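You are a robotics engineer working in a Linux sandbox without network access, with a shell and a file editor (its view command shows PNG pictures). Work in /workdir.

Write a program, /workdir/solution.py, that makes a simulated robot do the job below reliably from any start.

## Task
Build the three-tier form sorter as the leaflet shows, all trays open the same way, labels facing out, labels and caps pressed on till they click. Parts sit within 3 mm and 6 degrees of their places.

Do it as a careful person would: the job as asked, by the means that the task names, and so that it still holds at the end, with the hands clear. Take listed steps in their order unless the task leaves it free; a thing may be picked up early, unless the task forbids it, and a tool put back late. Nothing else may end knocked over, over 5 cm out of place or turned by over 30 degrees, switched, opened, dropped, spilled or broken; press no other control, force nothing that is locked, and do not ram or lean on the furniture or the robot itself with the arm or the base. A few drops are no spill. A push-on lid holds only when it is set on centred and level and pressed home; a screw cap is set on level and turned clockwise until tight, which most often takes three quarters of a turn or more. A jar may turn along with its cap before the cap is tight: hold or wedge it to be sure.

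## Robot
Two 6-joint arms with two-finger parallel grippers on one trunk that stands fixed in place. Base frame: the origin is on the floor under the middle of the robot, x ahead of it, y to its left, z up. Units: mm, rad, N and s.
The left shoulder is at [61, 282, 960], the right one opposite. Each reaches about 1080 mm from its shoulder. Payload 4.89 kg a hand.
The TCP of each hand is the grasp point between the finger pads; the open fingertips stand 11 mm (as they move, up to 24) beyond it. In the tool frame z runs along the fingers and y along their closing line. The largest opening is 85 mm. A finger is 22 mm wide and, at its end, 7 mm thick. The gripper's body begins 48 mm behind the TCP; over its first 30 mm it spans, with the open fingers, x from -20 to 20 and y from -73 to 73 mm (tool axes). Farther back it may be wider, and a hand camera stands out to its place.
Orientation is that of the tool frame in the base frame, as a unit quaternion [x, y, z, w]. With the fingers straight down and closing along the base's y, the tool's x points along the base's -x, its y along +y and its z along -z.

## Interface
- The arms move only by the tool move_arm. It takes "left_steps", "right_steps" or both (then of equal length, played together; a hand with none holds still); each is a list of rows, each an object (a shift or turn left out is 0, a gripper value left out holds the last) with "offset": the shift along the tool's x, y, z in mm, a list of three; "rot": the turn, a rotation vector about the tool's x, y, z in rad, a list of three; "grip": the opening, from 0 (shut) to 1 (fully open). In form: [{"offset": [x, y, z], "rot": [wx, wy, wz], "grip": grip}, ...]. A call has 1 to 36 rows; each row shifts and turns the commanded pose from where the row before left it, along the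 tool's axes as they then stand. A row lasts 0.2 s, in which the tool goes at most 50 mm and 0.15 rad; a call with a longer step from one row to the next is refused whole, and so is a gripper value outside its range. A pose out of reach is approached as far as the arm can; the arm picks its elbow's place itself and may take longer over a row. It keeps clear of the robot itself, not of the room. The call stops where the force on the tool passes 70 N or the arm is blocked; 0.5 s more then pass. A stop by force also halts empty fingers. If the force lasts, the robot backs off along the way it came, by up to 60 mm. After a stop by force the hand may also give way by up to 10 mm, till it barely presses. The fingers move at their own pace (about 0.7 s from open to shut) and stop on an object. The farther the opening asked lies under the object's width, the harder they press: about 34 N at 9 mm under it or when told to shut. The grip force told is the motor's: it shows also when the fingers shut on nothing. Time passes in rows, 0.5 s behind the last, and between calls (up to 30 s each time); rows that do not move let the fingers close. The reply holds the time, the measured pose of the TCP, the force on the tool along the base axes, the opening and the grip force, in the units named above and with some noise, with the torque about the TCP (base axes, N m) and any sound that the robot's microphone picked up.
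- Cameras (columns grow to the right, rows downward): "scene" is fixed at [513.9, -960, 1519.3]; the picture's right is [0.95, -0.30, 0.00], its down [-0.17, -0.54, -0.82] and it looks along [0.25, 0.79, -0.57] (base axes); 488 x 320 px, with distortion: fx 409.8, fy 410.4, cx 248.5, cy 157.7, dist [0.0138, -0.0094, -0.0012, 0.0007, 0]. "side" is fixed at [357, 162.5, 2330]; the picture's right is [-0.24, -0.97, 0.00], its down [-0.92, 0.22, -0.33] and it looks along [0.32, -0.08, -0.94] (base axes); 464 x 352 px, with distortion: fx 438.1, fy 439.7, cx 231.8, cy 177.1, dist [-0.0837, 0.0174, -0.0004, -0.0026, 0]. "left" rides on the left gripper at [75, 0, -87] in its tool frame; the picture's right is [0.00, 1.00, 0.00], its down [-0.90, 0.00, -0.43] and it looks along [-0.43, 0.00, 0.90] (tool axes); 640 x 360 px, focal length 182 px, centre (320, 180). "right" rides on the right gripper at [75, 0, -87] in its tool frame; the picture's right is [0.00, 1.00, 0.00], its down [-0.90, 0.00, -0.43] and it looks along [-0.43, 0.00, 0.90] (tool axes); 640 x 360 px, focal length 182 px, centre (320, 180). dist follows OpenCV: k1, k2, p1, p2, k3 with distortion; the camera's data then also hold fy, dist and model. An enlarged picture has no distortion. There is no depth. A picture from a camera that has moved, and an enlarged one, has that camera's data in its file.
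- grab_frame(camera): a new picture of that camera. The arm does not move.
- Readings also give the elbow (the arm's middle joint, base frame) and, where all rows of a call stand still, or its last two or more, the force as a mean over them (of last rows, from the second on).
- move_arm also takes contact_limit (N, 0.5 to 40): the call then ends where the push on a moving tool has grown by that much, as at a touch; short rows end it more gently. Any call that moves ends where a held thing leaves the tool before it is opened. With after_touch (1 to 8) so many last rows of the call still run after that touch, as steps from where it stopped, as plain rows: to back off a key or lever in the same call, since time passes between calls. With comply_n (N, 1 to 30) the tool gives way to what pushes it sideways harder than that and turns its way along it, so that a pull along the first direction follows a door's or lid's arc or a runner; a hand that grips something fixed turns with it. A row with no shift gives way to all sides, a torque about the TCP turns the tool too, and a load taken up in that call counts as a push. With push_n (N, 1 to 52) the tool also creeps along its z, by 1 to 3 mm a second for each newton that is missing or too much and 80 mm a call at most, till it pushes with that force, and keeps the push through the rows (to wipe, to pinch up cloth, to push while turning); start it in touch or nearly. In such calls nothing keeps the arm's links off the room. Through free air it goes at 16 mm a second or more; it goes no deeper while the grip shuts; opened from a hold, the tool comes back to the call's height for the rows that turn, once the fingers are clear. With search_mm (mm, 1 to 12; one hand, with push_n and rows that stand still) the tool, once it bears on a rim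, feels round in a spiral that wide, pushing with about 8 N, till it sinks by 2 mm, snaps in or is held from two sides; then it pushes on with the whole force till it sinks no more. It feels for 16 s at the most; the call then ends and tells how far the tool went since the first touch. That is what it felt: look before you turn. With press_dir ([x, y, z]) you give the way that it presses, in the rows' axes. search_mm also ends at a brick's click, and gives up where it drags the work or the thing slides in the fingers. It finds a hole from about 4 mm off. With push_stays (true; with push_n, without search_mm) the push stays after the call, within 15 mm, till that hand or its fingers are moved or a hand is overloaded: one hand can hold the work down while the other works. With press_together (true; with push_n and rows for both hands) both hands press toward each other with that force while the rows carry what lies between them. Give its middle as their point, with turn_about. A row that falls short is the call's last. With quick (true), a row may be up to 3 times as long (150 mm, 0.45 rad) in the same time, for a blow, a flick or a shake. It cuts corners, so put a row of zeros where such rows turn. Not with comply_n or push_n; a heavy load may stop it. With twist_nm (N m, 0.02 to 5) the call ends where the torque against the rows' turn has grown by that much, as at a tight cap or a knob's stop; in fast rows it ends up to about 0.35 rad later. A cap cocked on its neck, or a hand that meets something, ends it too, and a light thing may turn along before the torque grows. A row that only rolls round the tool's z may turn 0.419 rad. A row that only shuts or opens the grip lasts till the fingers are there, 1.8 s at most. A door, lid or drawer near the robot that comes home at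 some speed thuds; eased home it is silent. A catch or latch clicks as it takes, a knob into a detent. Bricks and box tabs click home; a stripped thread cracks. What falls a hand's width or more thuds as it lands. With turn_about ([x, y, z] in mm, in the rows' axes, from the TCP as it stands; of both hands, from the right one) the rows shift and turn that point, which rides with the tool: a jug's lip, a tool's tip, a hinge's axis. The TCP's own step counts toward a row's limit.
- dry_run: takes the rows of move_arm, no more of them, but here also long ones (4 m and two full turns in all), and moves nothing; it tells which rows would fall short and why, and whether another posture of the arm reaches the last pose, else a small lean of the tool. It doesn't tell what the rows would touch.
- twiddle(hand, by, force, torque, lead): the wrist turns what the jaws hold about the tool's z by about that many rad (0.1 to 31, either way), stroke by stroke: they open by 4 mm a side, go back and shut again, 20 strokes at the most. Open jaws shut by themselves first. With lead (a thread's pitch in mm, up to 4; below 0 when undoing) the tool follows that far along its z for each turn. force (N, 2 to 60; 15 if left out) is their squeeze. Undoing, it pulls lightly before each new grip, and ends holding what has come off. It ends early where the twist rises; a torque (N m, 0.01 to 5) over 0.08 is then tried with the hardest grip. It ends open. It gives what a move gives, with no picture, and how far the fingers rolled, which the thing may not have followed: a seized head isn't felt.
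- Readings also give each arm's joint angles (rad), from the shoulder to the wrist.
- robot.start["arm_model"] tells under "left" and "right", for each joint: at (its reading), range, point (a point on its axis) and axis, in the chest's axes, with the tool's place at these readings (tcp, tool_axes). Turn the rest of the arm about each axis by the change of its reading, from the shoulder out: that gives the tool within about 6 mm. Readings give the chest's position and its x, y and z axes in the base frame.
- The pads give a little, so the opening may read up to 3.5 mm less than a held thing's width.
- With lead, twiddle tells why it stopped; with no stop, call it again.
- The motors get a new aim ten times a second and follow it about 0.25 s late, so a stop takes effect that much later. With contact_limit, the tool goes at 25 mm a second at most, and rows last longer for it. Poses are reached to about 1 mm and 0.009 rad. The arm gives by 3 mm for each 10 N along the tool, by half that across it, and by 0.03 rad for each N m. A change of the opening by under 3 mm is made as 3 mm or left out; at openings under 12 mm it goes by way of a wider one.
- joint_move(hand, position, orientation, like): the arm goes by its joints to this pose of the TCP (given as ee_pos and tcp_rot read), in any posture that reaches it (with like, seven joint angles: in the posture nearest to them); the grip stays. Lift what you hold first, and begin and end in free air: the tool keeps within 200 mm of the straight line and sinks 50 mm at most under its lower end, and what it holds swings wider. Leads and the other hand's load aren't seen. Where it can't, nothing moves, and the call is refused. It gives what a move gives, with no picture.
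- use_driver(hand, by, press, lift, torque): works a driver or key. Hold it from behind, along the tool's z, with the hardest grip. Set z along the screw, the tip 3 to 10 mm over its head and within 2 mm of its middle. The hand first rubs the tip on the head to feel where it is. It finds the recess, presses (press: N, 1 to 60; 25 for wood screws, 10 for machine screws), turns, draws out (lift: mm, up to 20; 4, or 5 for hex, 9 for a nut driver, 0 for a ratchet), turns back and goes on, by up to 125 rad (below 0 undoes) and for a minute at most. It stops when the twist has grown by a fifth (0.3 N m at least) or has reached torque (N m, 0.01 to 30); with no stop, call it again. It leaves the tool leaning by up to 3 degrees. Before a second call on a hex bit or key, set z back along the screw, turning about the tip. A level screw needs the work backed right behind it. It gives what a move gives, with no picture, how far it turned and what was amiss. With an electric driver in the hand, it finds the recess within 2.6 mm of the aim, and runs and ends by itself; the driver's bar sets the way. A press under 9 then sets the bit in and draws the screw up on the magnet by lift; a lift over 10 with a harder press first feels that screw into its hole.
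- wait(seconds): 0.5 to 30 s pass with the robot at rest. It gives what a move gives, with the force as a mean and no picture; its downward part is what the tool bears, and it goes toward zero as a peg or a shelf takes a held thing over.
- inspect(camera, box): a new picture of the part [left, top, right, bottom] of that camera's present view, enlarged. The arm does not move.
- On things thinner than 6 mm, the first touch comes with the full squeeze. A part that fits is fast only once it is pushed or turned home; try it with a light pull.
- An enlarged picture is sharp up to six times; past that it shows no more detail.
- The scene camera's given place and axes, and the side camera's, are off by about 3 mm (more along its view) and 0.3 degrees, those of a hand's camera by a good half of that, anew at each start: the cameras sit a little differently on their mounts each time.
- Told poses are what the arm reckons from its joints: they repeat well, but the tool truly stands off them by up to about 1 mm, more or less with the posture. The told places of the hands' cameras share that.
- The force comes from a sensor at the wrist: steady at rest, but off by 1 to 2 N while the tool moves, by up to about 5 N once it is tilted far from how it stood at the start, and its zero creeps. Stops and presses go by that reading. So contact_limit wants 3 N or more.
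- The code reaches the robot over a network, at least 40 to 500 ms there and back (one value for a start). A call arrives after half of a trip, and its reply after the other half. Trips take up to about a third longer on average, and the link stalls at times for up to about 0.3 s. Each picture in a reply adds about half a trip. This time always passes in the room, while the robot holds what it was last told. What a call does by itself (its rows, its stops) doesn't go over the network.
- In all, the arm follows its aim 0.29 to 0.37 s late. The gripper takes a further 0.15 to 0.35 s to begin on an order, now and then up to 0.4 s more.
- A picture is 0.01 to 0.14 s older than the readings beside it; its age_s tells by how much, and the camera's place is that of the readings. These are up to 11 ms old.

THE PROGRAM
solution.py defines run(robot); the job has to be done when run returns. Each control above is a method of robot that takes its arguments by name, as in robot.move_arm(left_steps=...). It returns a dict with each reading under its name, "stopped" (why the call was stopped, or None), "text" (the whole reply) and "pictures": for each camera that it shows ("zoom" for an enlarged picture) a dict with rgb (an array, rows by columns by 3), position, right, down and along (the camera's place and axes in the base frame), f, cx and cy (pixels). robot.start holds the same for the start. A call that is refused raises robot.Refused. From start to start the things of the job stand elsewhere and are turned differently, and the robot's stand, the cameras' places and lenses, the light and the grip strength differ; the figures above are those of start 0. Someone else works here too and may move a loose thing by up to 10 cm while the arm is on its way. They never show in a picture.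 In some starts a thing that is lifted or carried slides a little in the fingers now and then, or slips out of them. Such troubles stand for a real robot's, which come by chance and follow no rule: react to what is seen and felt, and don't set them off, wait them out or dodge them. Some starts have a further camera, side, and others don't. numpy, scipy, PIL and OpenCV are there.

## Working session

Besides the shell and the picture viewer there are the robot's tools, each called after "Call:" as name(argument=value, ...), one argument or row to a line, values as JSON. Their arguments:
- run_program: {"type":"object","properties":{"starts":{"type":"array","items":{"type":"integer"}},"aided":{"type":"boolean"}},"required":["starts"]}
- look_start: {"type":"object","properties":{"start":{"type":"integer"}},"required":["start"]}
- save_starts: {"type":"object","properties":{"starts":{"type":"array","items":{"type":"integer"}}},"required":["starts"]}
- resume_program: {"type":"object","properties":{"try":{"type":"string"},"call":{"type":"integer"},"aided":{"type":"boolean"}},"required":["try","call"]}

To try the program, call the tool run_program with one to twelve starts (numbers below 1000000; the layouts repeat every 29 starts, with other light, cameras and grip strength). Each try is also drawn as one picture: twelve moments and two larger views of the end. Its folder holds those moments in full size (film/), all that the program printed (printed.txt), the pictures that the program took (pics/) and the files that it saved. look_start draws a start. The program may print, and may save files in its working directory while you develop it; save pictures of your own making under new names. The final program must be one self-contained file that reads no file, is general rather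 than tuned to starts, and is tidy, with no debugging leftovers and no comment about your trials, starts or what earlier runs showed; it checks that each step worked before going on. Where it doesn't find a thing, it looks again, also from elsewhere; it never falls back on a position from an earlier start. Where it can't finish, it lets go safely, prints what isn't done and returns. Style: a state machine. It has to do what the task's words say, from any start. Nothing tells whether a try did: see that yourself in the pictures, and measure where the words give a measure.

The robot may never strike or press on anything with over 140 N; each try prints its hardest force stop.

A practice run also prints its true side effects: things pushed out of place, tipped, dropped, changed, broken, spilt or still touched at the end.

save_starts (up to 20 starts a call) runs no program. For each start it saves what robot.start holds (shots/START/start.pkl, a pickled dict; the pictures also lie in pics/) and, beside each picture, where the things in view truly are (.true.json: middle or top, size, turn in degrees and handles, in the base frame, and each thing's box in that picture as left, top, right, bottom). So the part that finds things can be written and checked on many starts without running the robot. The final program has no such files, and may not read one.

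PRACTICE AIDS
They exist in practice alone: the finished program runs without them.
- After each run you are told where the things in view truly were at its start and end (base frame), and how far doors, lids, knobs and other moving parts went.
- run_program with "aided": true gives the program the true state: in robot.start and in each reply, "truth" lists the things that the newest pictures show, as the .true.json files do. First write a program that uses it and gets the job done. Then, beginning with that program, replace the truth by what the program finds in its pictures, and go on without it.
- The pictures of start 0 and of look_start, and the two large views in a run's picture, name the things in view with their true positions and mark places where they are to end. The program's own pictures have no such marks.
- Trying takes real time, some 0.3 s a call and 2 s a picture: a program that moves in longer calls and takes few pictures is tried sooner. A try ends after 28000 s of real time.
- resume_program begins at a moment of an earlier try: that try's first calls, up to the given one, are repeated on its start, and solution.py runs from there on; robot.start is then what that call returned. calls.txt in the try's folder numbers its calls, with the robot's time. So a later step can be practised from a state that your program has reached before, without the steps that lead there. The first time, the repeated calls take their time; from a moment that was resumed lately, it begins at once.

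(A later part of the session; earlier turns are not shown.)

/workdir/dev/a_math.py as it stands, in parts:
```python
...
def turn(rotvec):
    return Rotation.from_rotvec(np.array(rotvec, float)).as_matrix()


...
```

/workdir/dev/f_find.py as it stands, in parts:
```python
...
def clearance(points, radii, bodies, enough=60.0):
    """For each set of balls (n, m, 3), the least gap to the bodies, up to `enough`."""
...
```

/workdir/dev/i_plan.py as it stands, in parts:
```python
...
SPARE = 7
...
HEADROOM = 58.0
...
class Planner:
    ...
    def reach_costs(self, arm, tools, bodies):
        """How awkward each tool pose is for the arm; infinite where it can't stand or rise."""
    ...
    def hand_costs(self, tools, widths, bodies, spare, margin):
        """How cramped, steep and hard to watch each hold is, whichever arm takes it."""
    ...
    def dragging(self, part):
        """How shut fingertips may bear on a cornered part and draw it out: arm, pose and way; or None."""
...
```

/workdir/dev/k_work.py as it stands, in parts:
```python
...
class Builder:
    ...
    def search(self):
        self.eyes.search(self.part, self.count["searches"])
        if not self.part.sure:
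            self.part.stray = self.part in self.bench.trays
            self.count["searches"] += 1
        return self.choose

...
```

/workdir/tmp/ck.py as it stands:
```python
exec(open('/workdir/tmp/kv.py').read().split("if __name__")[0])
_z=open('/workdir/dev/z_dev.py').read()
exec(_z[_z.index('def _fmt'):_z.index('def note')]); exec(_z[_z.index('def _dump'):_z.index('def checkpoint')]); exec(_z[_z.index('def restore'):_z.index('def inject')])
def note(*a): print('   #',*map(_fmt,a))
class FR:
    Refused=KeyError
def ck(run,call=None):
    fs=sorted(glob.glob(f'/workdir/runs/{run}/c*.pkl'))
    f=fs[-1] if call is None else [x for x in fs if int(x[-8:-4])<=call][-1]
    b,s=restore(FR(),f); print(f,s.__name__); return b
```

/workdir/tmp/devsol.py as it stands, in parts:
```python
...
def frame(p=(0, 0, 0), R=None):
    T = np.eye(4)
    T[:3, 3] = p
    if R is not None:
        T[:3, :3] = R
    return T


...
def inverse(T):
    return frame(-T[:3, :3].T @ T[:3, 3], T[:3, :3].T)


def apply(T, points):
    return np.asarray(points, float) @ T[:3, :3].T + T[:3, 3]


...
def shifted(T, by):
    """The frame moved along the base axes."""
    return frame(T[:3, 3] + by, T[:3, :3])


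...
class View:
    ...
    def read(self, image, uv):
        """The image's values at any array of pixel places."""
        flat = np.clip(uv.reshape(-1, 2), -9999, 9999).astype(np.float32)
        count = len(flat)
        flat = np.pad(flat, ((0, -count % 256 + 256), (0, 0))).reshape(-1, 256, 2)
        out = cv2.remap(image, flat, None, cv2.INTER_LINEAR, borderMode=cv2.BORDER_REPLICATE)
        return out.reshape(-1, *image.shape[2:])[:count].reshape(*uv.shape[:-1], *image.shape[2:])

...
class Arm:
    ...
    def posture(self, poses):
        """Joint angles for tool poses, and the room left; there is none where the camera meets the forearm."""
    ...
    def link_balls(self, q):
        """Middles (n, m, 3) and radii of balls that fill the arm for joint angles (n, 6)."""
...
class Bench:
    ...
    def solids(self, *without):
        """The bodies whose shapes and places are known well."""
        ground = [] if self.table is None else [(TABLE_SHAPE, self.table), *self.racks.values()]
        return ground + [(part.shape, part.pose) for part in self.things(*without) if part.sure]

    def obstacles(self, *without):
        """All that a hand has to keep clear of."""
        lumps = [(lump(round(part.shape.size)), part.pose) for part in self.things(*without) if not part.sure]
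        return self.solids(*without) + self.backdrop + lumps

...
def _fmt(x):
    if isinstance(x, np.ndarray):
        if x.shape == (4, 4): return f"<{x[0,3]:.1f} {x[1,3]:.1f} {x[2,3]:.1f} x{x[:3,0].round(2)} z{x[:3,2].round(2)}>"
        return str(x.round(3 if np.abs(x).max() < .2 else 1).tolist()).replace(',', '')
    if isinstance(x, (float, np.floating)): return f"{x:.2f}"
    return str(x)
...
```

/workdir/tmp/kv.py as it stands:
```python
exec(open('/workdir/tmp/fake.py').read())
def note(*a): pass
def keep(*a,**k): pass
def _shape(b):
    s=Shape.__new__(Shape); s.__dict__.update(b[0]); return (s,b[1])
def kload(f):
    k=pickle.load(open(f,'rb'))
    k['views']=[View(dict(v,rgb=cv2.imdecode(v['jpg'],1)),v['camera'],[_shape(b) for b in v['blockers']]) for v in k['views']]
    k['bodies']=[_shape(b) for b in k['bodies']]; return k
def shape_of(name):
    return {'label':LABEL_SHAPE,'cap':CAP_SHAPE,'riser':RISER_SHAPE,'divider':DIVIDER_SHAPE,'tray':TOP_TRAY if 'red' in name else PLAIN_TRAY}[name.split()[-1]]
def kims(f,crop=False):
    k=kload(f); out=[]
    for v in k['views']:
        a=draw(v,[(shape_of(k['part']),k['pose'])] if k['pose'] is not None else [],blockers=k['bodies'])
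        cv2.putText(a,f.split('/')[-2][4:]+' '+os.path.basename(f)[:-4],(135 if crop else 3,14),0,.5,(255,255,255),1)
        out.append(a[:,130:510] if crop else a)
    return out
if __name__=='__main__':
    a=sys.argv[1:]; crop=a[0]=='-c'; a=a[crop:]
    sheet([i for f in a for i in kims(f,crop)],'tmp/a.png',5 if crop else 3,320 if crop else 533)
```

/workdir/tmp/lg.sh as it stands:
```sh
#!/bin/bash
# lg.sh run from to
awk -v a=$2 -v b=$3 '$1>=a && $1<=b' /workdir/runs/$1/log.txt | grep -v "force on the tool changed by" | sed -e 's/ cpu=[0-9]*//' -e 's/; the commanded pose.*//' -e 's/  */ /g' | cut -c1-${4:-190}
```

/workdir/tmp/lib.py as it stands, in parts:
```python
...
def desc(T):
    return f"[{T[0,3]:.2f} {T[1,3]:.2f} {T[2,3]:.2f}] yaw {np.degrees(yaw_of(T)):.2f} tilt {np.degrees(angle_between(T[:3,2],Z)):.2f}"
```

```bash
cd /workdir; cp old/final_035.py solution.py; tmp/lg.sh 042_start125 20 110 200
```

```text
 23 stock riser <649.7 -492.9 784.0 x[ 1. -0.01 -0. ] z[ 0. -0. 1.]> 0.91 157 1.00
 23 stock riser <695.6 -493.1 784.0 x[ 1. -0.01 -0. ] z[ 0. -0. 1.]> 0.83 319 1.00
 23 stock riser <741.6 -493.3 784.0 x[ 1. -0.01 -0. ] z[ 0. -0. 1.]> 0.86 393 1.00
 23 stock riser <879.9 -494.2 783.8 x[ 1. -0.01 -0. ] z[ 0. -0. 1.]> 0.84 242 1.00
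 23 stock cap <787.8 -493.7 771.3 x[ 1. -0.01 -0. ] z[ 0. -0. 1.]> 0.89 419 0.99
 23 stock cap <833.9 -493.9 771.2 x[ 1. -0.01 -0. ] z[ 0. -0. 1.]> 0.87 364 0.99
 23 stock divider <764.5 -543.6 767.8 x[0.01 1. 0. ] z[ 0. -0. 1.]> 0.95 392 1.00
 33 stock riser <714.9 299.7 783.7 x[ 1. -0.07 -0. ] z[0. 0. 1.]> 0.78 129 1.00
 33 stock riser <760.9 296.5 783.8 x[ 1. -0.07 -0. ] z[0. 0. 1.]> 0.62 273 1.00
 33 stock riser <806.7 293.1 783.8 x[ 1. -0.07 -0. ] z[0. 0. 1.]> 0.65 356 1.00
 33 stock riser <944.2 283.0 783.5 x[ 1. -0.07 -0. ] z[0. 0. 1.]> 0.80 320 1.00
 33 stock cap <849.8 294.0 770.9 x[ 1. -0.07 -0. ] z[0. 0. 1.]> 0.30 427 0.07
 33 stock cap <894.3 289.5 770.8 x[ 1. -0.07 -0. ] z[0. 0. 1.]> 0.27 392 0.04
 33 sighting blue label 6 [1054.4 214.9 748.6]
 33 sighting blue label 1 [897.8 -614.3 748.7]
 33 sighting blue label 1 [978.2 -648.3 748.6]
 33 sighting green label 4 [764.5 361.0 754.3]
 33 sighting red label 2 [682.5 379.7 748.3]
 33 sighting cap 5 [891.0 260.7 755.8]
 33 sighting cap 4 [988.8 203.0 748.6]
 33 sighting cap 3 [900.8 4.2 762.3]
 33 sighting cap 1 [723.1 -20.6 750.0]
 33 sighting cap 1 [787.0 -13.3 756.0]
 33 == choose t=37
 33 == examine t=37
 39 at home blue label [0.0 0.0 0.0] 0.00 0
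 39 recognised blue label <1057.7 213.2 745.8 x[ 0. -0. 1.] z[-0.99 0.14 0. ]> 2.73 0.46 True False
 39 == choose t=50
 39 plan blue label 3.66 11.21 inf 2.07
 39 move blue label left 3.66 57.60 False <1053.8 213.8 766.1 x[-0.82 0.12 -0.56] z[ 0.55 -0.08 -0.83]> <635.2 13.7 745.8 x[ 0. -0. 1.] z[-1. 0.07 0. ]>
 39 == fetch t=50
 41 refit blue label [1.3 1.1 0.0] [-0.0 -0.0 0.058] 0.09 98 0.00
 41 SETBACK the blue label is not where it was 
 41 == recover t=68
 45 refit blue tray [-0.5 -0.0 -0.2] [-0.0 0.0 0.003] 0.74 1008 1.00
 45 refit green tray [-1.2 0.2 -0.2] [0.0 0.0 0.002] 0.72 1053 1.00
 45 refit red tray [-2.2 1.2 -0.2] [-0.0 0.0 -0.007] 0.72 1001 1.00
 45 shoved [0.3 -1.4 -0.0] 0.71 0.72 426
 45 shoved [-3.0 -0.2 -0.0] 0.82 0.80 330
 45 == choose t=75
 45 == examine t=75
 53 at home blue label [0.0 0.0 0.0] 0.00 0
 53 recognised blue label <1110.3 245.2 749.8 x[-0.98 0.2 0. ] z[ 0. -0. 1.]> 1.84 0.47 True False
 53 == choose t=94
 53 plan blue label inf 0.50 inf 2.00
 53 plan blue label inf 0.50 inf 2.00
 53 fishing blue label 6.13
 53 move blue label left 6.13 57.60 False <1098.9 244.6 765.4 x[-0.71 -0.04 -0.71] z[ 0.71 0.04 -0.71]> None
 53 == fetch t=94
 55 refit blue label [1.1 -0.3 -0.0] [0.001 -0.0 0.02] 0.47 100 0.81
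 58 gripped False [-0.5 -0.5 -0.8] [-0.003 -0.001 -0.003] 0.00 [-1.6 -0.5 0.5]
 60 SETBACK the blue label was not gripped as meant 
 60 == recover t=138
 65 refit blue tray [-1.6 0.4 -0.3] [-0.0 0.0 -0.002] 0.69 1046 1.00
 65 refit green tray [-1.0 -0.4 -0.2] [0.0 0.0 -0.0] 0.80 1049 1.00
 65 refit red tray [-1.1 1.3 -0.1] [-0.0 -0.0 0.001] 0.69 1094 1.00
 65 shoved [0.0 -1.7 -0.0] 0.76 0.76 434
 65 shoved [-0.6 0.1 -0.0] 0.78 0.79 447
 65 == choose t=146
 65 == examine t=146
 72 at home blue label [0.0 0.0 0.0] 0.00 0
 72 recognised blue label <1140.2 267.6 745.8 x[-0. 0. 1.] z[-0.91 0.42 -0. ]> 2.68 0.52 True False
 72 == choose t=164
 72 plan blue label inf 0.50 inf 2.00
 72 plan blue label inf 0.50 inf 2.00
 72 fishing blue label
 72 SETBACK no way is found to take the blue label 
 72 == recover t=164
 76 refit blue tray [-0.6 0.1 -0.3] [-0.0 0.0 -0.003] 0.63 1007 1.00
 76 refit green tray [1.0 0.7 -0.1] [0.0 0.0 -0.002] 0.73 1011 1.00
 76 refit red tray [1.1 -1.2 -0.1] [-0.0 0.0 0.001] 0.73 1051 1.00
 76 shoved [0.3 -0.6 -0.0] 0.71 0.70 444
 76 shoved [-1.9 -0.2 -0.0] 0.79 0.81 340
 76 == choose t=197
 76 == examine t=197
 84 at home blue label [0.0 0.0 0.0] 0.00 0
 84 recognised blue label <1140.1 267.7 745.8 x[ 0. -0. 1.] z[-0.91 0.41 0. ]> 2.83 2.83 True False
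 84 == choose t=212
 84 plan blue label inf 0.50 inf 2.00
 84 plan blue label inf 0.50 inf 2.00
 84 fishing blue label
 84 SETBACK no way is found to take the blue label 
 84 == recover t=212
 89 refit blue tray [0.7 -0.3 -0.3] [-0.0 0.0 0.002] 0.71 1008 1.00
 89 refit green tray [-0.151 -0.029 -0.107] [0.0 0.0 0.001] 0.76 1053 1.00
 89 refit red tray [-0.2 0.3 -0.1] [-0.0 0.0 -0.006] 0.71 1002 1.00
 89 shoved [0.3 -1.2 -0.0] 0.71 0.73 428
 89 shoved [-3.7 0.1 -0.0] 0.83 0.80 330
 89 == choose t=250
 89 == examine t=250
 96 at home blue label [0.0 0.0 0.0] 0.00 0
 96 recognised blue label <1140.3 267.5 745.8 x[ 0. -0. 1.] z[-0.91 0.41 0. ]> 2.76 0.56 False False
 96 == choose t=264
 96 plan blue label inf 0.50 inf 2.00
 96 plan blue label inf 0.50 inf 2.00
 96 fishing blue label
 96 SETBACK no way is found to take the blue label 
 96 == recover t=264
 101 refit blue tray [-0.8 0.3 -0.2] [-0.0 0.0 -0.0] 0.71 1046 1.00
 101 refit green tray [-0.7 -0.6 -0.1] [0.0 0.0 0.0] 0.83 1049 1.00
 101 refit red tray [-0.2 0.7 -0.1] [-0.0 0.0 0.006] 0.74 1094 1.00
 101 shoved [0.2 -1.8 -0.0] 0.80 0.78 433
 101 shoved [-0.5 0.4 -0.0] 0.77 0.76 446
 101 == choose t=300
 101 == examine t=300
 108 at home blue label [0.0 0.0 0.0] 0.00 0
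 108 recognised blue label <1140.2 267.6 745.8 x[-0. 0. -1.] z[-0.9 0.43 0. ]> 2.78 0.68 False True
 110 at home blue label [0.0 0.0 0.0] 0.00 0
 110 recognised blue label <1140.5 267.4 745.8 x[ 0. -0. 1.] z[-0.9 0.43 0. ]> 2.66 0.78 False False
 110 == choose t=322
 110 plan blue label inf 0.50 inf 2.00
 110 plan blue label inf 0.50 inf 2.00
 110 fishing blue label
 110 SETBACK no way is found to take the blue label 
 110 == recover t=322
```

View /workdir/runs/042_start125/film.png

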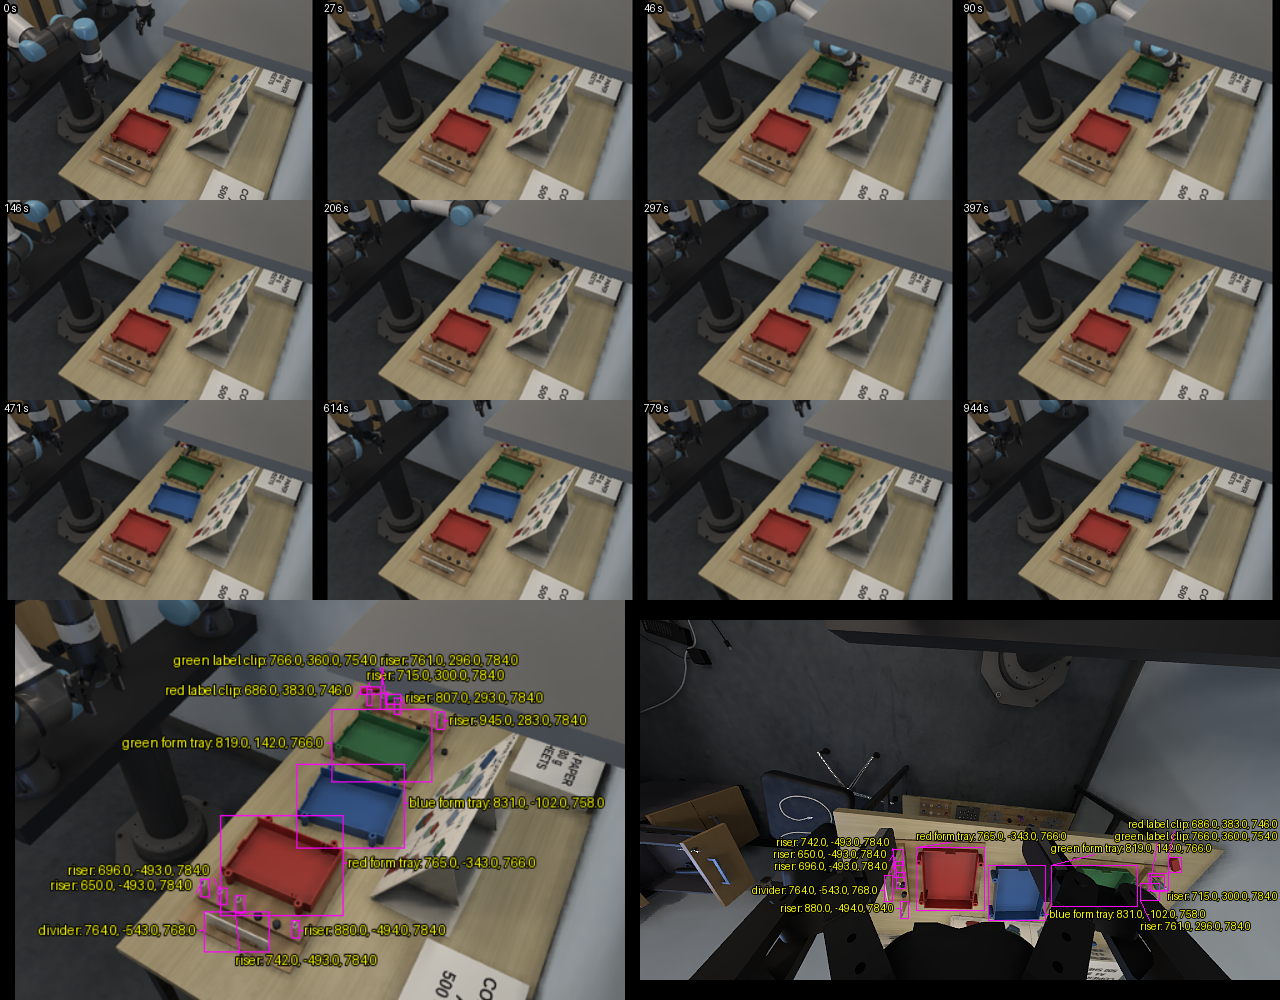

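```bash
cd /workdir && R=runs/042_start125; python3 tmp/kv.py $R/k0039_examine.pkl $R/k0041_refit.pkl $R/k0053_examine.pkl $R/k0055_refit.pkl $R/k0072_examine.pkl; sed -n '39,61p' $R/calls.txt | tr '\n' ';'
```

```text
39 50.4 s inspect;40 67.5 s move_arm;41 67.7 s inspect;42 71.6 s move_arm;43 74.8 s move_arm;44 75.0 s grab_frame;45 75.3 s grab_frame;46 80.0 s move_arm;47 83.6 s move_arm;48 84.5 s move_arm;49 84.8 s inspect;50 89.9 s move_arm;51 90.1 s inspect;52 94.0 s move_arm;53 94.2 s inspect;54 129.7 s move_arm;55 129.9 s inspect;56 131.4 s move_arm;57 133.1 s move_arm;58 135.0 s move_arm;59 136.8 s move_arm;60 138.4 s move_arm;61 142.8 s move_arm;
```

View /workdir/tmp/a.png

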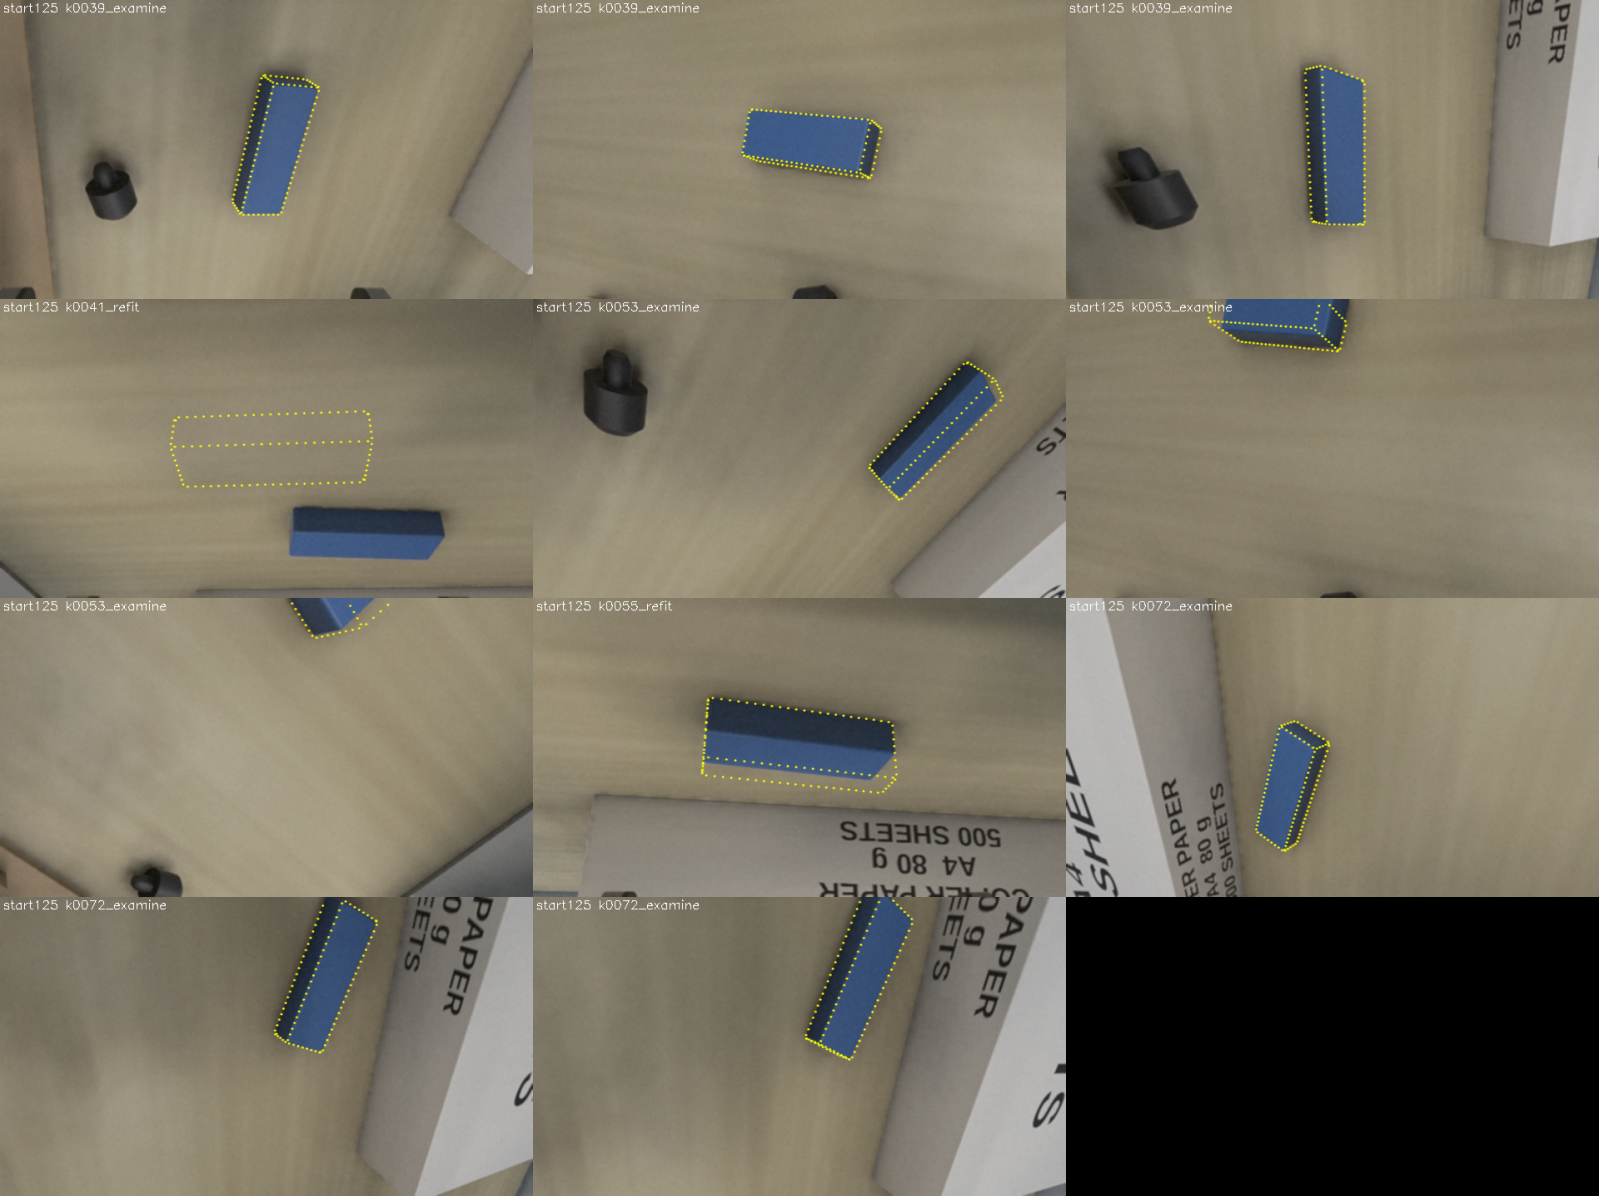

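```bash
cd /workdir && grep -n "def find_backdrop" -B8 -A45 dev/f_find.py; cat > tmp/t65.py <<'E'
exec(open('tmp/ck.py').read())
R='042_start125'
b=ck(R,72); B=b.bench; p=B.labels[0]; P=b.planner; kind=p.kind
p.sure=True
print('table',desc(B.table), [ (desc(x[1]), x[0].middle, x[0].most) for x in B.backdrop], desc(p.pose), apply(inverse(B.table),p.pose[:3,3]))
for dx,dy in ((0,0),(-15,-10),(-26,-22),(-40,-22)):
    pose=shifted(p.pose,np.array((dx,dy,0.)))
    bodies=B.obstacles(p)
    tools=((pose@kind.turns)[:,None]@kind.holds).reshape(-1,4,4)
    hand=P.hand_costs(tools,np.tile(np.rint(kind.widths),len(kind.turns)),bodies,SPARE,1.2)
    hand0=P.hand_costs(tools,np.tile(np.rint(kind.widths),len(kind.turns)),B.solids(p),SPARE,1.2)
    able=np.isfinite(hand); print(dx,'hand ok',able.sum(),np.isfinite(hand0).sum(),len(able))
    able=np.isfinite(hand0)
    arm=b.arms[0]
    q,room=arm.posture(tools[able]); r2=arm.posture(frame(Z*HEADROOM)@tools[able])[1]
    rc=P.reach_costs(arm,tools[able],bodies)
    print(arm.hand,(room>0.04).sum(),(np.minimum(room,r2)>0.04).sum(),np.isfinite(rc).sum())
    p0=p.pose; p.pose=pose; d=P.dragging(p); print('drag',d and (_fmt(d[1]),d[2])); p.pose=p0
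E
python3 tmp/t65.py
```

```text
47-        along = np.arange(-length / 2, length / 2, 9.0)
48-        line = np.rint(np.outer(along, (-math.sin(yaw), math.cos(yaw))) / 3).astype(int)
49-        worth = sum(np.roll(rise, -step, (0, 1)) for step in line)[30:-30]
50-        i, j = np.unravel_index(worth.argmax(), worth.shape)
51-        best = max(best, (worth[i, j], xs[i + 30], ys[j], yaw))
52-    return table @ flat_frame(best[1], best[2], 0, best[3])
53-
54-
55:def find_backdrop(views, table, depth):
56-    """The wall, the leaflet that leans behind this depth, and the boxes behind it, as bodies."""
57-    foot = paper_edge(views, table, (depth, depth + 150), np.ptp(LEAFLET[:, 1]))
58-    rim = Shape(paths=[LEAFLET], pitch=8)
59-    leaflet = max((fit(rim, foot @ frame(aside * Y, turn(Y * LEAFLET_LEAN)), views, (5, 16, 0, 0, 0, 0.02),
60-                       axes=foot[:3, :3]) for aside in range(-120, 121, 24)), key=lambda each: each.share).pose
61-    behind = (inverse(table) @ foot)[0, 3] + 60
62-    boxes = (inverse(table) @ paper_edge(views, table, (behind, behind + 160), 300))[0, 3]
63-    return [(Shape([[(-900, 900), (0, 100), (-700, 1500)]], pitch=5000), table),
64-            (Shape([np.column_stack([LEAFLET[0] - 4, LEAFLET[2] + (150, 4, 8)])], pitch=1000), leaflet),
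65-            (Shape([[(boxes - 12, 800), (-1200, 0), (0, 260)]], pitch=5000), table)]
66-
67-
68-def back_wall_merit(pose, views, bodies):
69-    """How well the views show a tray's high wall at the back of this pose and its low lip in front."""
70-    def edged(view, x, z):
71-        rim = Shape(paths=[[(x, side * 20, z), (x, side * 66, z)] for side in (-1, 1)])
72-        strength = edge_table(rim, pose, [view], bodies, pose[:3, 3], 3.0, 4)[1].max(1)
73-        return np.mean(strength ** 2 / (strength ** 2 + EDGE ** 2)) if len(strength) > 15 else np.nan
74-
75-    return np.nansum([sign * (edged(view, sign * 115.5, TRAY_HEIGHT) - edged(view, sign * 115.5, LIP_HEIGHT))
76-                      for view in views for sign in (-1, 1)])
77-
78-
79-def tray_facing(part, pose, views, bodies):
80-    """The tray's pose with the high wall at the back, or None if its ends aren't told apart."""
81-    best, facing = 0.3 * min(len(views), 2), None
82-    for guess in pose, pose @ flat_frame(0, 0, 0, np.pi):
83-        for spread in (16, 3, 0.3, 0, 0, 0.02), (2, 2, 0.3, 0, 0, 0.01):
84-            guess = fit(part.shape, guess, views, spread, bodies, pose[:3, :3]).pose
85-        merit = back_wall_merit(guess, views, bodies)
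86-        note("facing", merit)
87-        if merit > best:
88-            best, facing = merit, guess
89-    return facing
90-
91-
92-def find_tray(part, views, level):
93-    """A level tray whose floor lies at this height, either way round."""
94-    grid = level_grid(np.eye(4), np.arange(400, 1300, 3), np.arange(-900, 900, 3), level + 22)
95-    best = Fit(None, 0.0, 0)
96-    for view in views:
97-        labels, count = ndimage.label(ndimage.binary_opening(view.shows(part.colour, grid), iterations=3))
98-        for label in range(1, count + 1):
99-            cells = grid[labels == label][:, :2].astype(np.float32)
100-            if not 20000 < 9 * len(cells) < 75000:
/workdir/runs/042_start125/c0072.pkl recover
table [622.77 515.87 740.00] yaw -4.07 tilt 0.00 [('[622.77 515.87 740.00] yaw -4.07 tilt 0.00', array([  0.,  50., 400.]), array([ 900.,  100., 1500.])), ('[1003.72 -124.88 740.00] yaw -5.08 tilt 29.79', array([ 73. ,   0. , 153.5]), array([150., 217., 311.])), ('[622.77 515.87 740.00] yaw -4.07 tilt 0.00', array([ 687., -600.,  130.]), array([800.,   0., 260.]))] [1140.19 267.60 745.75] yaw 131.23 tilt 90.00 [ 533.72 -210.94    5.75]
0 hand ok 55 338 2672
left 0 0 0
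drag None
-15 hand ok 138 338 2672
left 1 1 0
drag None
-26 hand ok 177 338 2672
left 5 5 0
drag ('<1101.0 245.6 772.4 x[0. 1. 0.] z[ 0.72 -0.   -0.7 ]>', array([1., 0., 0.]))
-40 hand ok 204 335 2672
left 8 8 0
drag ('<1090.6 248.2 774.2 x[0.26 0.97 0.  ] z[ 0.58 -0.16 -0.8 ]>', array([1., 0., 0.]))
```

```bash
cd /workdir && cat >> tmp/t65.py <<'E'
for dx,dy,yaw in ((0,0,0),(-26,-22,0),(-26,-22,.25),(-40,-22,0.25)):
    pose=frame(p.pose[:3,3]+(dx,dy,0),turn(Z*yaw)@p.pose[:3,:3])
    tools=((pose@kind.turns)[:,None]@kind.holds).reshape(-1,4,4)
    hand0=P.hand_costs(tools,np.rint(kind.widths),B.solids(p),SPARE,1.2)
    q,room=arm.posture(tools)
    idx=np.flatnonzero(np.isfinite(hand0)); idx=idx[np.argsort(-room[idx])][:8]
    print(dx,yaw)
    for i in idx:
        links,radii=arm.link_balls(q[i:i+1])
        g=[(round(float(clearance(links,radii,[bd],99.)[0])),k) for k,bd in enumerate(bodies)]
        print('  ',_fmt(tools[i]),round(kind.widths[i]),round(room[i],2),sorted(g)[:2],P.reach_costs(arm,tools[i:i+1],bodies),q[i].round(2))
print([(k,desc(bd[1])) for k,bd in enumerate(bodies)])
E
python3 tmp/t65.py | tail -38; grep -n "class Kinematics" -A75 dev/a_math.py
```

```text
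drag ('<1090.6 248.2 774.2 x[0.26 0.97 0.  ] z[ 0.58 -0.16 -0.8 ]>', array([1., 0., 0.]))
0 0
   <1137.1 260.8 771.3 x[-0.35 -0.76 -0.56] z[ 0.23  0.51 -0.83]> 20 -0.12 [(13, 13), (27, 4)] [inf] [0.14 1.58 0.   1.76 2.13 1.23]
   <1141.4 270.2 772.2 x[-0.41 -0.89 -0.2 ] z[ 0.08  0.18 -0.98]> 20 -0.12 [(0, 13), (41, 2)] [inf] [0.06 1.53 0.   1.6  1.75 1.19]
   <1139.9 266.9 768.5 x[0.38 0.84 0.38] z[ 0.16  0.35 -0.92]> 20 -0.12 [(5, 13), (34, 4)] [inf] [ 0.1   1.55  0.    1.69  1.94 -1.93]
   <1139.9 266.9 768.5 x[-0.38 -0.84 -0.38] z[ 0.16  0.35 -0.92]> 20 -0.12 [(5, 13), (34, 4)] [inf] [0.1  1.55 0.   1.69 1.94 1.21]
   <1136.1 258.8 769.2 x[0.38 0.84 0.38] z[ 0.16  0.35 -0.92]> 20 -0.12 [(8, 13), (31, 4)] [inf] [ 0.11  1.55  0.    1.68  1.94 -1.92]
   <1136.1 258.8 769.2 x[-0.38 -0.84 -0.38] z[ 0.16  0.35 -0.92]> 20 -0.12 [(8, 13), (31, 4)] [inf] [0.11 1.55 0.   1.68 1.94 1.22]
   <1139.2 265.5 772.2 x[0.38 0.84 0.38] z[ 0.16  0.35 -0.92]> 20 -0.12 [(7, 13), (36, 4)] [inf] [ 0.1   1.55  0.    1.68  1.94 -1.93]
   <1139.2 265.5 772.2 x[-0.38 -0.84 -0.38] z[ 0.16  0.35 -0.92]> 20 -0.12 [(7, 13), (36, 4)] [inf] [0.1  1.55 0.   1.68 1.94 1.22]
-26 0
   <1101.7 251.3 764.5 x[ 0.51 -0.23  0.83] z[ 0.76 -0.35 -0.56]> 58 0.2 [(-29, 17), (-7, 12)] [inf] [-0.06  1.58  0.35  2.85  1.17  2.86]
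   <1103.8 250.4 763.0 x[ 0.51 -0.23  0.83] z[ 0.76 -0.35 -0.56]> 58 0.19 [(-28, 17), (-8, 2)] [inf] [-0.06  1.6   0.31  2.83  1.17  2.86]
   <1105.8 249.4 761.5 x[ 0.51 -0.23  0.83] z[ 0.76 -0.35 -0.56]> 58 0.15 [(-27, 17), (-10, 2)] [inf] [-0.05  1.62  0.27  2.81  1.17  2.86]
   <1102.1 251.1 763.3 x[-0.64  0.29 -0.71] z[ 0.64 -0.29 -0.71]> 58 0.09 [(-18, 17), (9, 12)] [inf] [-0.04  1.58  0.21  2.52  1.24 -0.34]
   <1102.1 251.1 763.3 x[ 0.64 -0.29  0.71] z[ 0.64 -0.29 -0.71]> 58 0.09 [(-18, 17), (9, 12)] [inf] [-0.04  1.58  0.21  2.52  1.24  2.8 ]
   <1105.3 249.7 766.8 x[-0.64  0.29 -0.71] z[ 0.64 -0.29 -0.71]> 58 0.0 [(-17, 17), (13, 12)] [inf] [-0.04  1.62  0.12  2.47  1.25 -0.34]
   <1105.3 249.7 766.8 x[ 0.64 -0.29  0.71] z[ 0.64 -0.29 -0.71]> 58 0.0 [(-17, 17), (13, 12)] [inf] [-0.04  1.62  0.12  2.47  1.25  2.8 ]
   <1112.0 240.9 767.9 x[-0.35 -0.76 -0.56] z[ 0.23  0.51 -0.83]> 20 -0.12 [(20, 4), (24, 13)] [inf] [0.16 1.58 0.   1.75 2.14 1.26]
-26 0.25
   <1106.5 247.0 764.9 x[-0.7   0.13 -0.71] z[ 0.7  -0.13 -0.71]> 58 0.06 [(1, 12), (23, 17)] [inf] [ 0.01  1.6   0.18  2.56  1.45 -0.12]
   <1101.1 248.0 763.3 x[ 0.7  -0.13  0.71] z[ 0.7  -0.13 -0.71]> 58 0.03 [(-4, 12), (20, 13)] [inf] [0.01 1.55 0.29 2.62 1.45 3.02]
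   <1104.6 247.3 766.8 x[ 0.7  -0.13  0.71] z[ 0.7  -0.13 -0.71]> 58 0.03 [(1, 12), (23, 17)] [inf] [0.01 1.58 0.23 2.58 1.45 3.02]
   <1106.5 247.0 764.9 x[ 0.7  -0.13  0.71] z[ 0.7  -0.13 -0.71]> 58 0.03 [(1, 12), (23, 17)] [inf] [0.01 1.6  0.18 2.56 1.45 3.02]
   <1108.3 246.7 763.0 x[-0.7   0.13 -0.71] z[ 0.7  -0.13 -0.71]> 58 -0.02 [(1, 12), (23, 17)] [inf] [ 0.01  1.64  0.1   2.52  1.45 -0.12]
   <1108.3 246.7 763.0 x[ 0.7  -0.13  0.71] z[ 0.7  -0.13 -0.71]> 58 -0.02 [(1, 12), (23, 17)] [inf] [0.01 1.64 0.1  2.52 1.45 3.02]
   <1113.8 243.3 772.2 x[-0.16 -0.91 -0.38] z[ 0.07  0.38 -0.92]> 20 -0.12 [(12, 13), (21, 4)] [inf] [0.13 1.54 0.   1.56 1.96 1.51]
   <1111.9 233.0 769.0 x[-0.17 -0.97 -0.2 ] z[ 0.03  0.19 -0.98]> 20 -0.12 [(11, 13), (22, 4)] [inf] [0.09 1.52 0.   1.54 1.77 1.48]
-40 0.25
   <1087.1 248.0 763.3 x[ 0.7  -0.13  0.71] z[ 0.7  -0.13 -0.71]> 58 0.03 [(-14, 12), (11, 13)] [inf] [0.01 1.47 0.47 2.71 1.45 3.02]
   <1090.6 247.3 766.8 x[ 0.7  -0.13  0.71] z[ 0.7  -0.13 -0.71]> 58 0.03 [(-9, 12), (16, 13)] [inf] [0.01 1.48 0.43 2.69 1.45 3.02]
   <1092.5 247.0 764.9 x[ 0.7  -0.13  0.71] z[ 0.7  -0.13 -0.71]> 58 0.03 [(-9, 12), (16, 13)] [inf] [0.01 1.49 0.41 2.68 1.45 3.02]
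   <1094.3 246.7 763.0 x[ 0.7  -0.13  0.71] z[ 0.7  -0.13 -0.71]> 58 0.03 [(-9, 12), (15, 13)] [inf] [0.01 1.51 0.38 2.67 1.45 3.02]
   <1088.3 247.8 763.9 x[ 0.82 -0.15  0.56] z[ 0.55 -0.1  -0.83]> 58 -0.05 [(28, 17), (40, 12)] [inf] [0.02 1.6  0.07 2.25 1.48 3.01]
   <1098.5 236.1 769.2 x[-0.16 -0.91 -0.38] z[ 0.07  0.38 -0.92]> 20 -0.12 [(16, 13), (17, 4)] [inf] [0.14 1.54 0.   1.56 1.96 1.52]
   <1097.9 233.0 769.0 x[0.17 0.97 0.2 ] z[ 0.03  0.19 -0.98]> 20 -0.12 [(12, 13), (23, 4)] [inf] [ 0.1   1.52  0.    1.54  1.77 -1.66]
   <1097.9 233.0 769.0 x[-0.17 -0.97 -0.2 ] z[ 0.03  0.19 -0.98]> 20 -0.12 [(12, 13), (23, 4)] [inf] [0.1  1.52 0.   1.54 1.77 1.49]
[(0, '[622.77 515.87 740.00] yaw -4.07 tilt 0.00'), (1, '[764.85 -493.51 739.89] yaw -0.30 tilt 0.00'), (2, '[829.56 291.37 739.79] yaw -4.15 tilt 0.00'), (3, '[828.78 -102.03 740.00] yaw 3.99 tilt 0.00'), (4, '[816.40 140.96 746.80] yaw -4.08 tilt 0.00'), (5, '[761.36 -341.22 747.33] yaw -0.46 tilt 0.00'), (6, '[649.67 -492.90 784.04] yaw -0.30 tilt 0.00'), (7, '[695.63 -493.12 784.01] yaw -0.30 tilt 0.00'), (8, '[741.63 -493.32 784.03] yaw -0.30 tilt 0.00'), (9, '[879.93 -494.20 783.79] yaw -0.30 tilt 0.00'), (10, '[714.86 299.70 783.73] yaw -4.15 tilt 0.00'), (11, '[760.87 296.51 783.83] yaw -4.15 tilt 0.00'), (12, '[806.73 293.07 783.77] yaw -4.15 tilt 0.00'), (13, '[944.20 283.02 783.50] yaw -4.15 tilt 0.00'), (14, '[787.79 -493.69 771.27] yaw -0.30 tilt 0.00'), (15, '[833.86 -493.89 771.18] yaw -0.30 tilt 0.00'), (16, '[764.48 -543.60 767.78] yaw 89.70 tilt 0.00'), (17, '[622.77 515.87 740.00] yaw -4.07 tilt 0.00'), (18, '[1003.72 -124.88 740.00] yaw -5.08 tilt 29.79'), (19, '[622.77 515.87 740.00] yaw -4.07 tilt 0.00'), (20, '[764.53 361.01 754.26] yaw 0.00 tilt 0.00'), (21, '[682.51 379.67 748.26] yaw 0.00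 tilt 0.00'), (22, '[890.96 260.71 755.82] yaw 0.00 tilt 0.00'), (23, '[988.79 203.00 748.64] yaw 0.00 tilt 0.00')]
112:class Kinematics:
113-    """One arm, in the posture with the elbow up and the wrist ahead of the forearm."""
114-
115-    def __init__(self, start, hand):
116-        model = start["arm_model"][hand]
117-        used = [0, 1, 3, 4, 5, 6]
118-        point = np.array(model["point"], float)[used] + start["chest position"]
119-        axis = np.array(model["axis"], float)[used]
120-        tcp = np.array(model["tcp"], float) + start["chest position"]
121-        self.range = np.array(model["range"], float)[used]
122-        self.base = point[0]
123-        self.side = 1.0 if self.base[1] > 0 else -1.0
124-        across = unit(axis[1])
125-        self.lateral = (point - self.base) @ across
126-        plane = point - self.lateral[:, None] * across
127-        self.upper = np.linalg.norm(plane[2] - plane[1])
128-        self.fore = np.linalg.norm(plane[3] - plane[2])
129-        self.wrist = abs((point[5] - point[4]) @ unit(axis[4]))
130-        self.hand = -(point[4] - tcp) @ np.array(model["tool_axes"][2], float)
131-
132-    def _plane(self, heading):
133-        c, s, o = np.cos(heading), np.sin(heading), np.zeros_like(heading)
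134-        return np.stack([c, s, o], -1), np.stack([-s, c, o], -1)
135-
136-    def solve(self, poses):
137-        """Joint angles for tool poses (n, 4, 4), and how much room is left to the limits."""
138-        poses = np.asarray(poses).reshape(-1, 4, 4)
139-        x, z = poses[:, :3, 0], poses[:, :3, 2]
140-        centre = poses[:, :3, 3] - self.hand * z - self.base
141-        radius = np.maximum(np.hypot(centre[:, 0], centre[:, 1]), 1.0)
142-        heading = (np.arctan2(centre[:, 1], centre[:, 0])
143-                   - np.arcsin(np.clip(self.lateral[4] / radius, -1, 1)))
144-        u, n = self._plane(heading)
145-        e = unit(np.cross(z, n))
146-        w = centre - self.wrist * e
147-        out, up = (w * u).sum(1), w[:, 2]
148-        span = np.hypot(out, up)
149-        elbow = np.arccos(np.clip((span ** 2 - self.upper ** 2 - self.fore ** 2)
150-                                  / (2 * self.upper * self.fore), -1, 1))
151-        lift = np.arctan2(out, up) - np.arctan2(self.fore * np.sin(elbow),
152-                                                self.upper + self.fore * np.cos(elbow))
153-        pitch = lift + elbow + np.arctan2(e[:, 2], (e * u).sum(1))
154-        sway = np.arccos(np.clip(-self.side * (z * n).sum(1), -1, 1))
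155-        roll = self.side * np.arctan2((np.cross(z, e) * x).sum(1), -(e * x).sum(1))
156-        q = np.stack([-self.side * heading, lift, elbow, pitch, sway, roll], 1)
157-        room = np.minimum(q - self.range[:, 0], self.range[:, 1] - q).min(1)
158-        return q, np.min([room, elbow - 0.12, np.sin(sway) - 0.3, 2.58 - sway], 0)
159-
160-    def links(self, q):
161-        """Tool poses and the points along the arm for joint angles (n, 6)."""
162-        q = np.asarray(q, float).reshape(-1, 6)
163-        u, n = self._plane(-self.side * q[:, 0])
164-
165-        def ray(angle):
166-            return np.sin(angle)[:, None] * u + np.cos(angle)[:, None] * Z
167-
168-        elbow = self.base + self.upper * ray(q[:, 1])
169-        end = elbow + self.fore * ray(q[:, 1] + q[:, 2])
170-        e = ray(q[:, 1] + q[:, 2] - q[:, 3] + np.pi / 2)
171-        bend = end + self.lateral[4] * n
172-        centre = bend + self.wrist * e
173-        z = np.sin(q[:, 4:5]) * np.cross(n, e) - self.side * np.cos(q[:, 4:5]) * n
174-        x = -np.cos(q[:, 5:6]) * e + self.side * np.sin(q[:, 5:6]) * np.cross(z, e)
175-        poses = np.tile(np.eye(4), (len(q), 1, 1))
176-        poses[:, :3] = np.stack([x, np.cross(z, x), z, centre + self.hand * z], -1)
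177-        return poses, dict(n=n, e=e, z=z, elbow=elbow, end=end, bend=bend, centre=centre)
```

```bash
cd /workdir && cat > tmp/t66.py <<'E'
import glob,re,numpy as np
for f in sorted(glob.glob('runs/0[2-4][0-9]_*/log.txt')):
    L=open(f).read().split('\n')
    if not L[0].strip().startswith('0 '): continue
    for i,l in enumerate(L):
        if 'SETBACK' in l and ('not where it was' in l or 'not gripped' in l):
            name=re.search(r'the (.*?) (is|was) not',l).group(1)
            mv=[x for x in L[:i] if ' move ' in x]
            if not mv: continue
            m=re.search(r'<(\S+) (\S+) (\S+)',mv[-1]); a=np.array(list(map(float,m.groups())))
            nx=[x for x in L[i:i+60] if ' recognised '+name in x]
            b=np.array(list(map(float,re.search(r'<(\S+) (\S+) (\S+)',nx[0]).groups()))) if nx else None
            print(f[5:-8],l.split()[0],name,'where' if 'where' in l else 'grip',a[:2].round(),b[:2].round() if b is not None else None, len(mv))
            break
E
python3 tmp/t66.py
```

```text
020_start23 620 cap where [702. 167.] None 25
022_start14 401 cap where [666. 298.] [716. 238.] 19
022_start26 591 cap grip [ 698. -467.] [ 689. -452.] 24
022_start27 309 red label where [876. 461.] [820. 527.] 16
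025_start28 318 divider grip [ 684. -108.] [680. -77.] 15
025_start45 212 green label where [730. 381.] [704. 424.] 8
025_start52 88 blue tray where [749.  66.] None 3
027_start36 445 cap grip [ 672. -104.] [ 668. -122.] 22
027_start41 441 cap where [653. 117.] [728.  51.] 21
027_start46 447 cap where [603.  47.] [620.  50.] 21
027_start47 337 divider where [ 772. -416.] None 16
029_start43 38 blue label where [1061.  291.] [1059.  345.] 1
029_start47 330 red label grip [667. 474.] [633. 492.] 16
029_start57 763 cap where [ 702. -195.] [ 675. -126.] 27
030_start62 46 blue label grip [1051.  458.] [1109.  511.] 1
031_start61 216 blue tray where [772. 289.] None 7
031_start62 469 green tray where [721. 291.] None 17
031_start63 477 cap grip [940. 370.] [968. 317.] 21
031_start64 81 blue label where [636.  14.] [629.  86.] 3
031_start69 400 divider where [ 748. -314.] None 18
031_start70 266 green label where [ 788. -257.] [ 783. -255.] 12
031_start72 431 riser grip [ 795. -106.] [ 798. -100.] 14
031_start74 70 blue label grip [1065.  184.] [1092.  165.] 2
033_start75 40 blue label where [842. 521.] [858. 490.] 1
033_start76 203 green label where [722. 454.] [789. 437.] 9
033_start86 349 divider where [672. -39.] [672. -83.] 16
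036_start105 380 red label grip [667. 473.] [635. 492.] 17
036_start106 486 cap grip [995. 373.] [1008.  290.] 21
036_start88 44 blue label grip [1005.  506.] [1055.  470.] 1
036_start99 341 red label where [857. 436.] [770. 428.] 16
038_start110 389 red label where [790. 548.] [795. 641.] 18
038_start111 451 cap where [ 847. -298.] [ 949. -301.] 21
038_start114 39 blue label where [1024.  287.] [1018.  211.] 1
038_start115 327 divider grip [671. -34.] [672. -79.] 15
038_start118 456 cap where [735. 182.] [746. 217.] 22
039_start115 518 cap where [1007.  304.] [1091.  302.] 23
039_start144 845 divider where [1034.  610.] None 19
042_start125 41 blue label where [1054.  214.] [1110.  245.] 1
042_start130 225 riser where [767. 110.] [766. 108.] 5
042_start167 586 cap where [756. 315.] [791. 372.] 26
```

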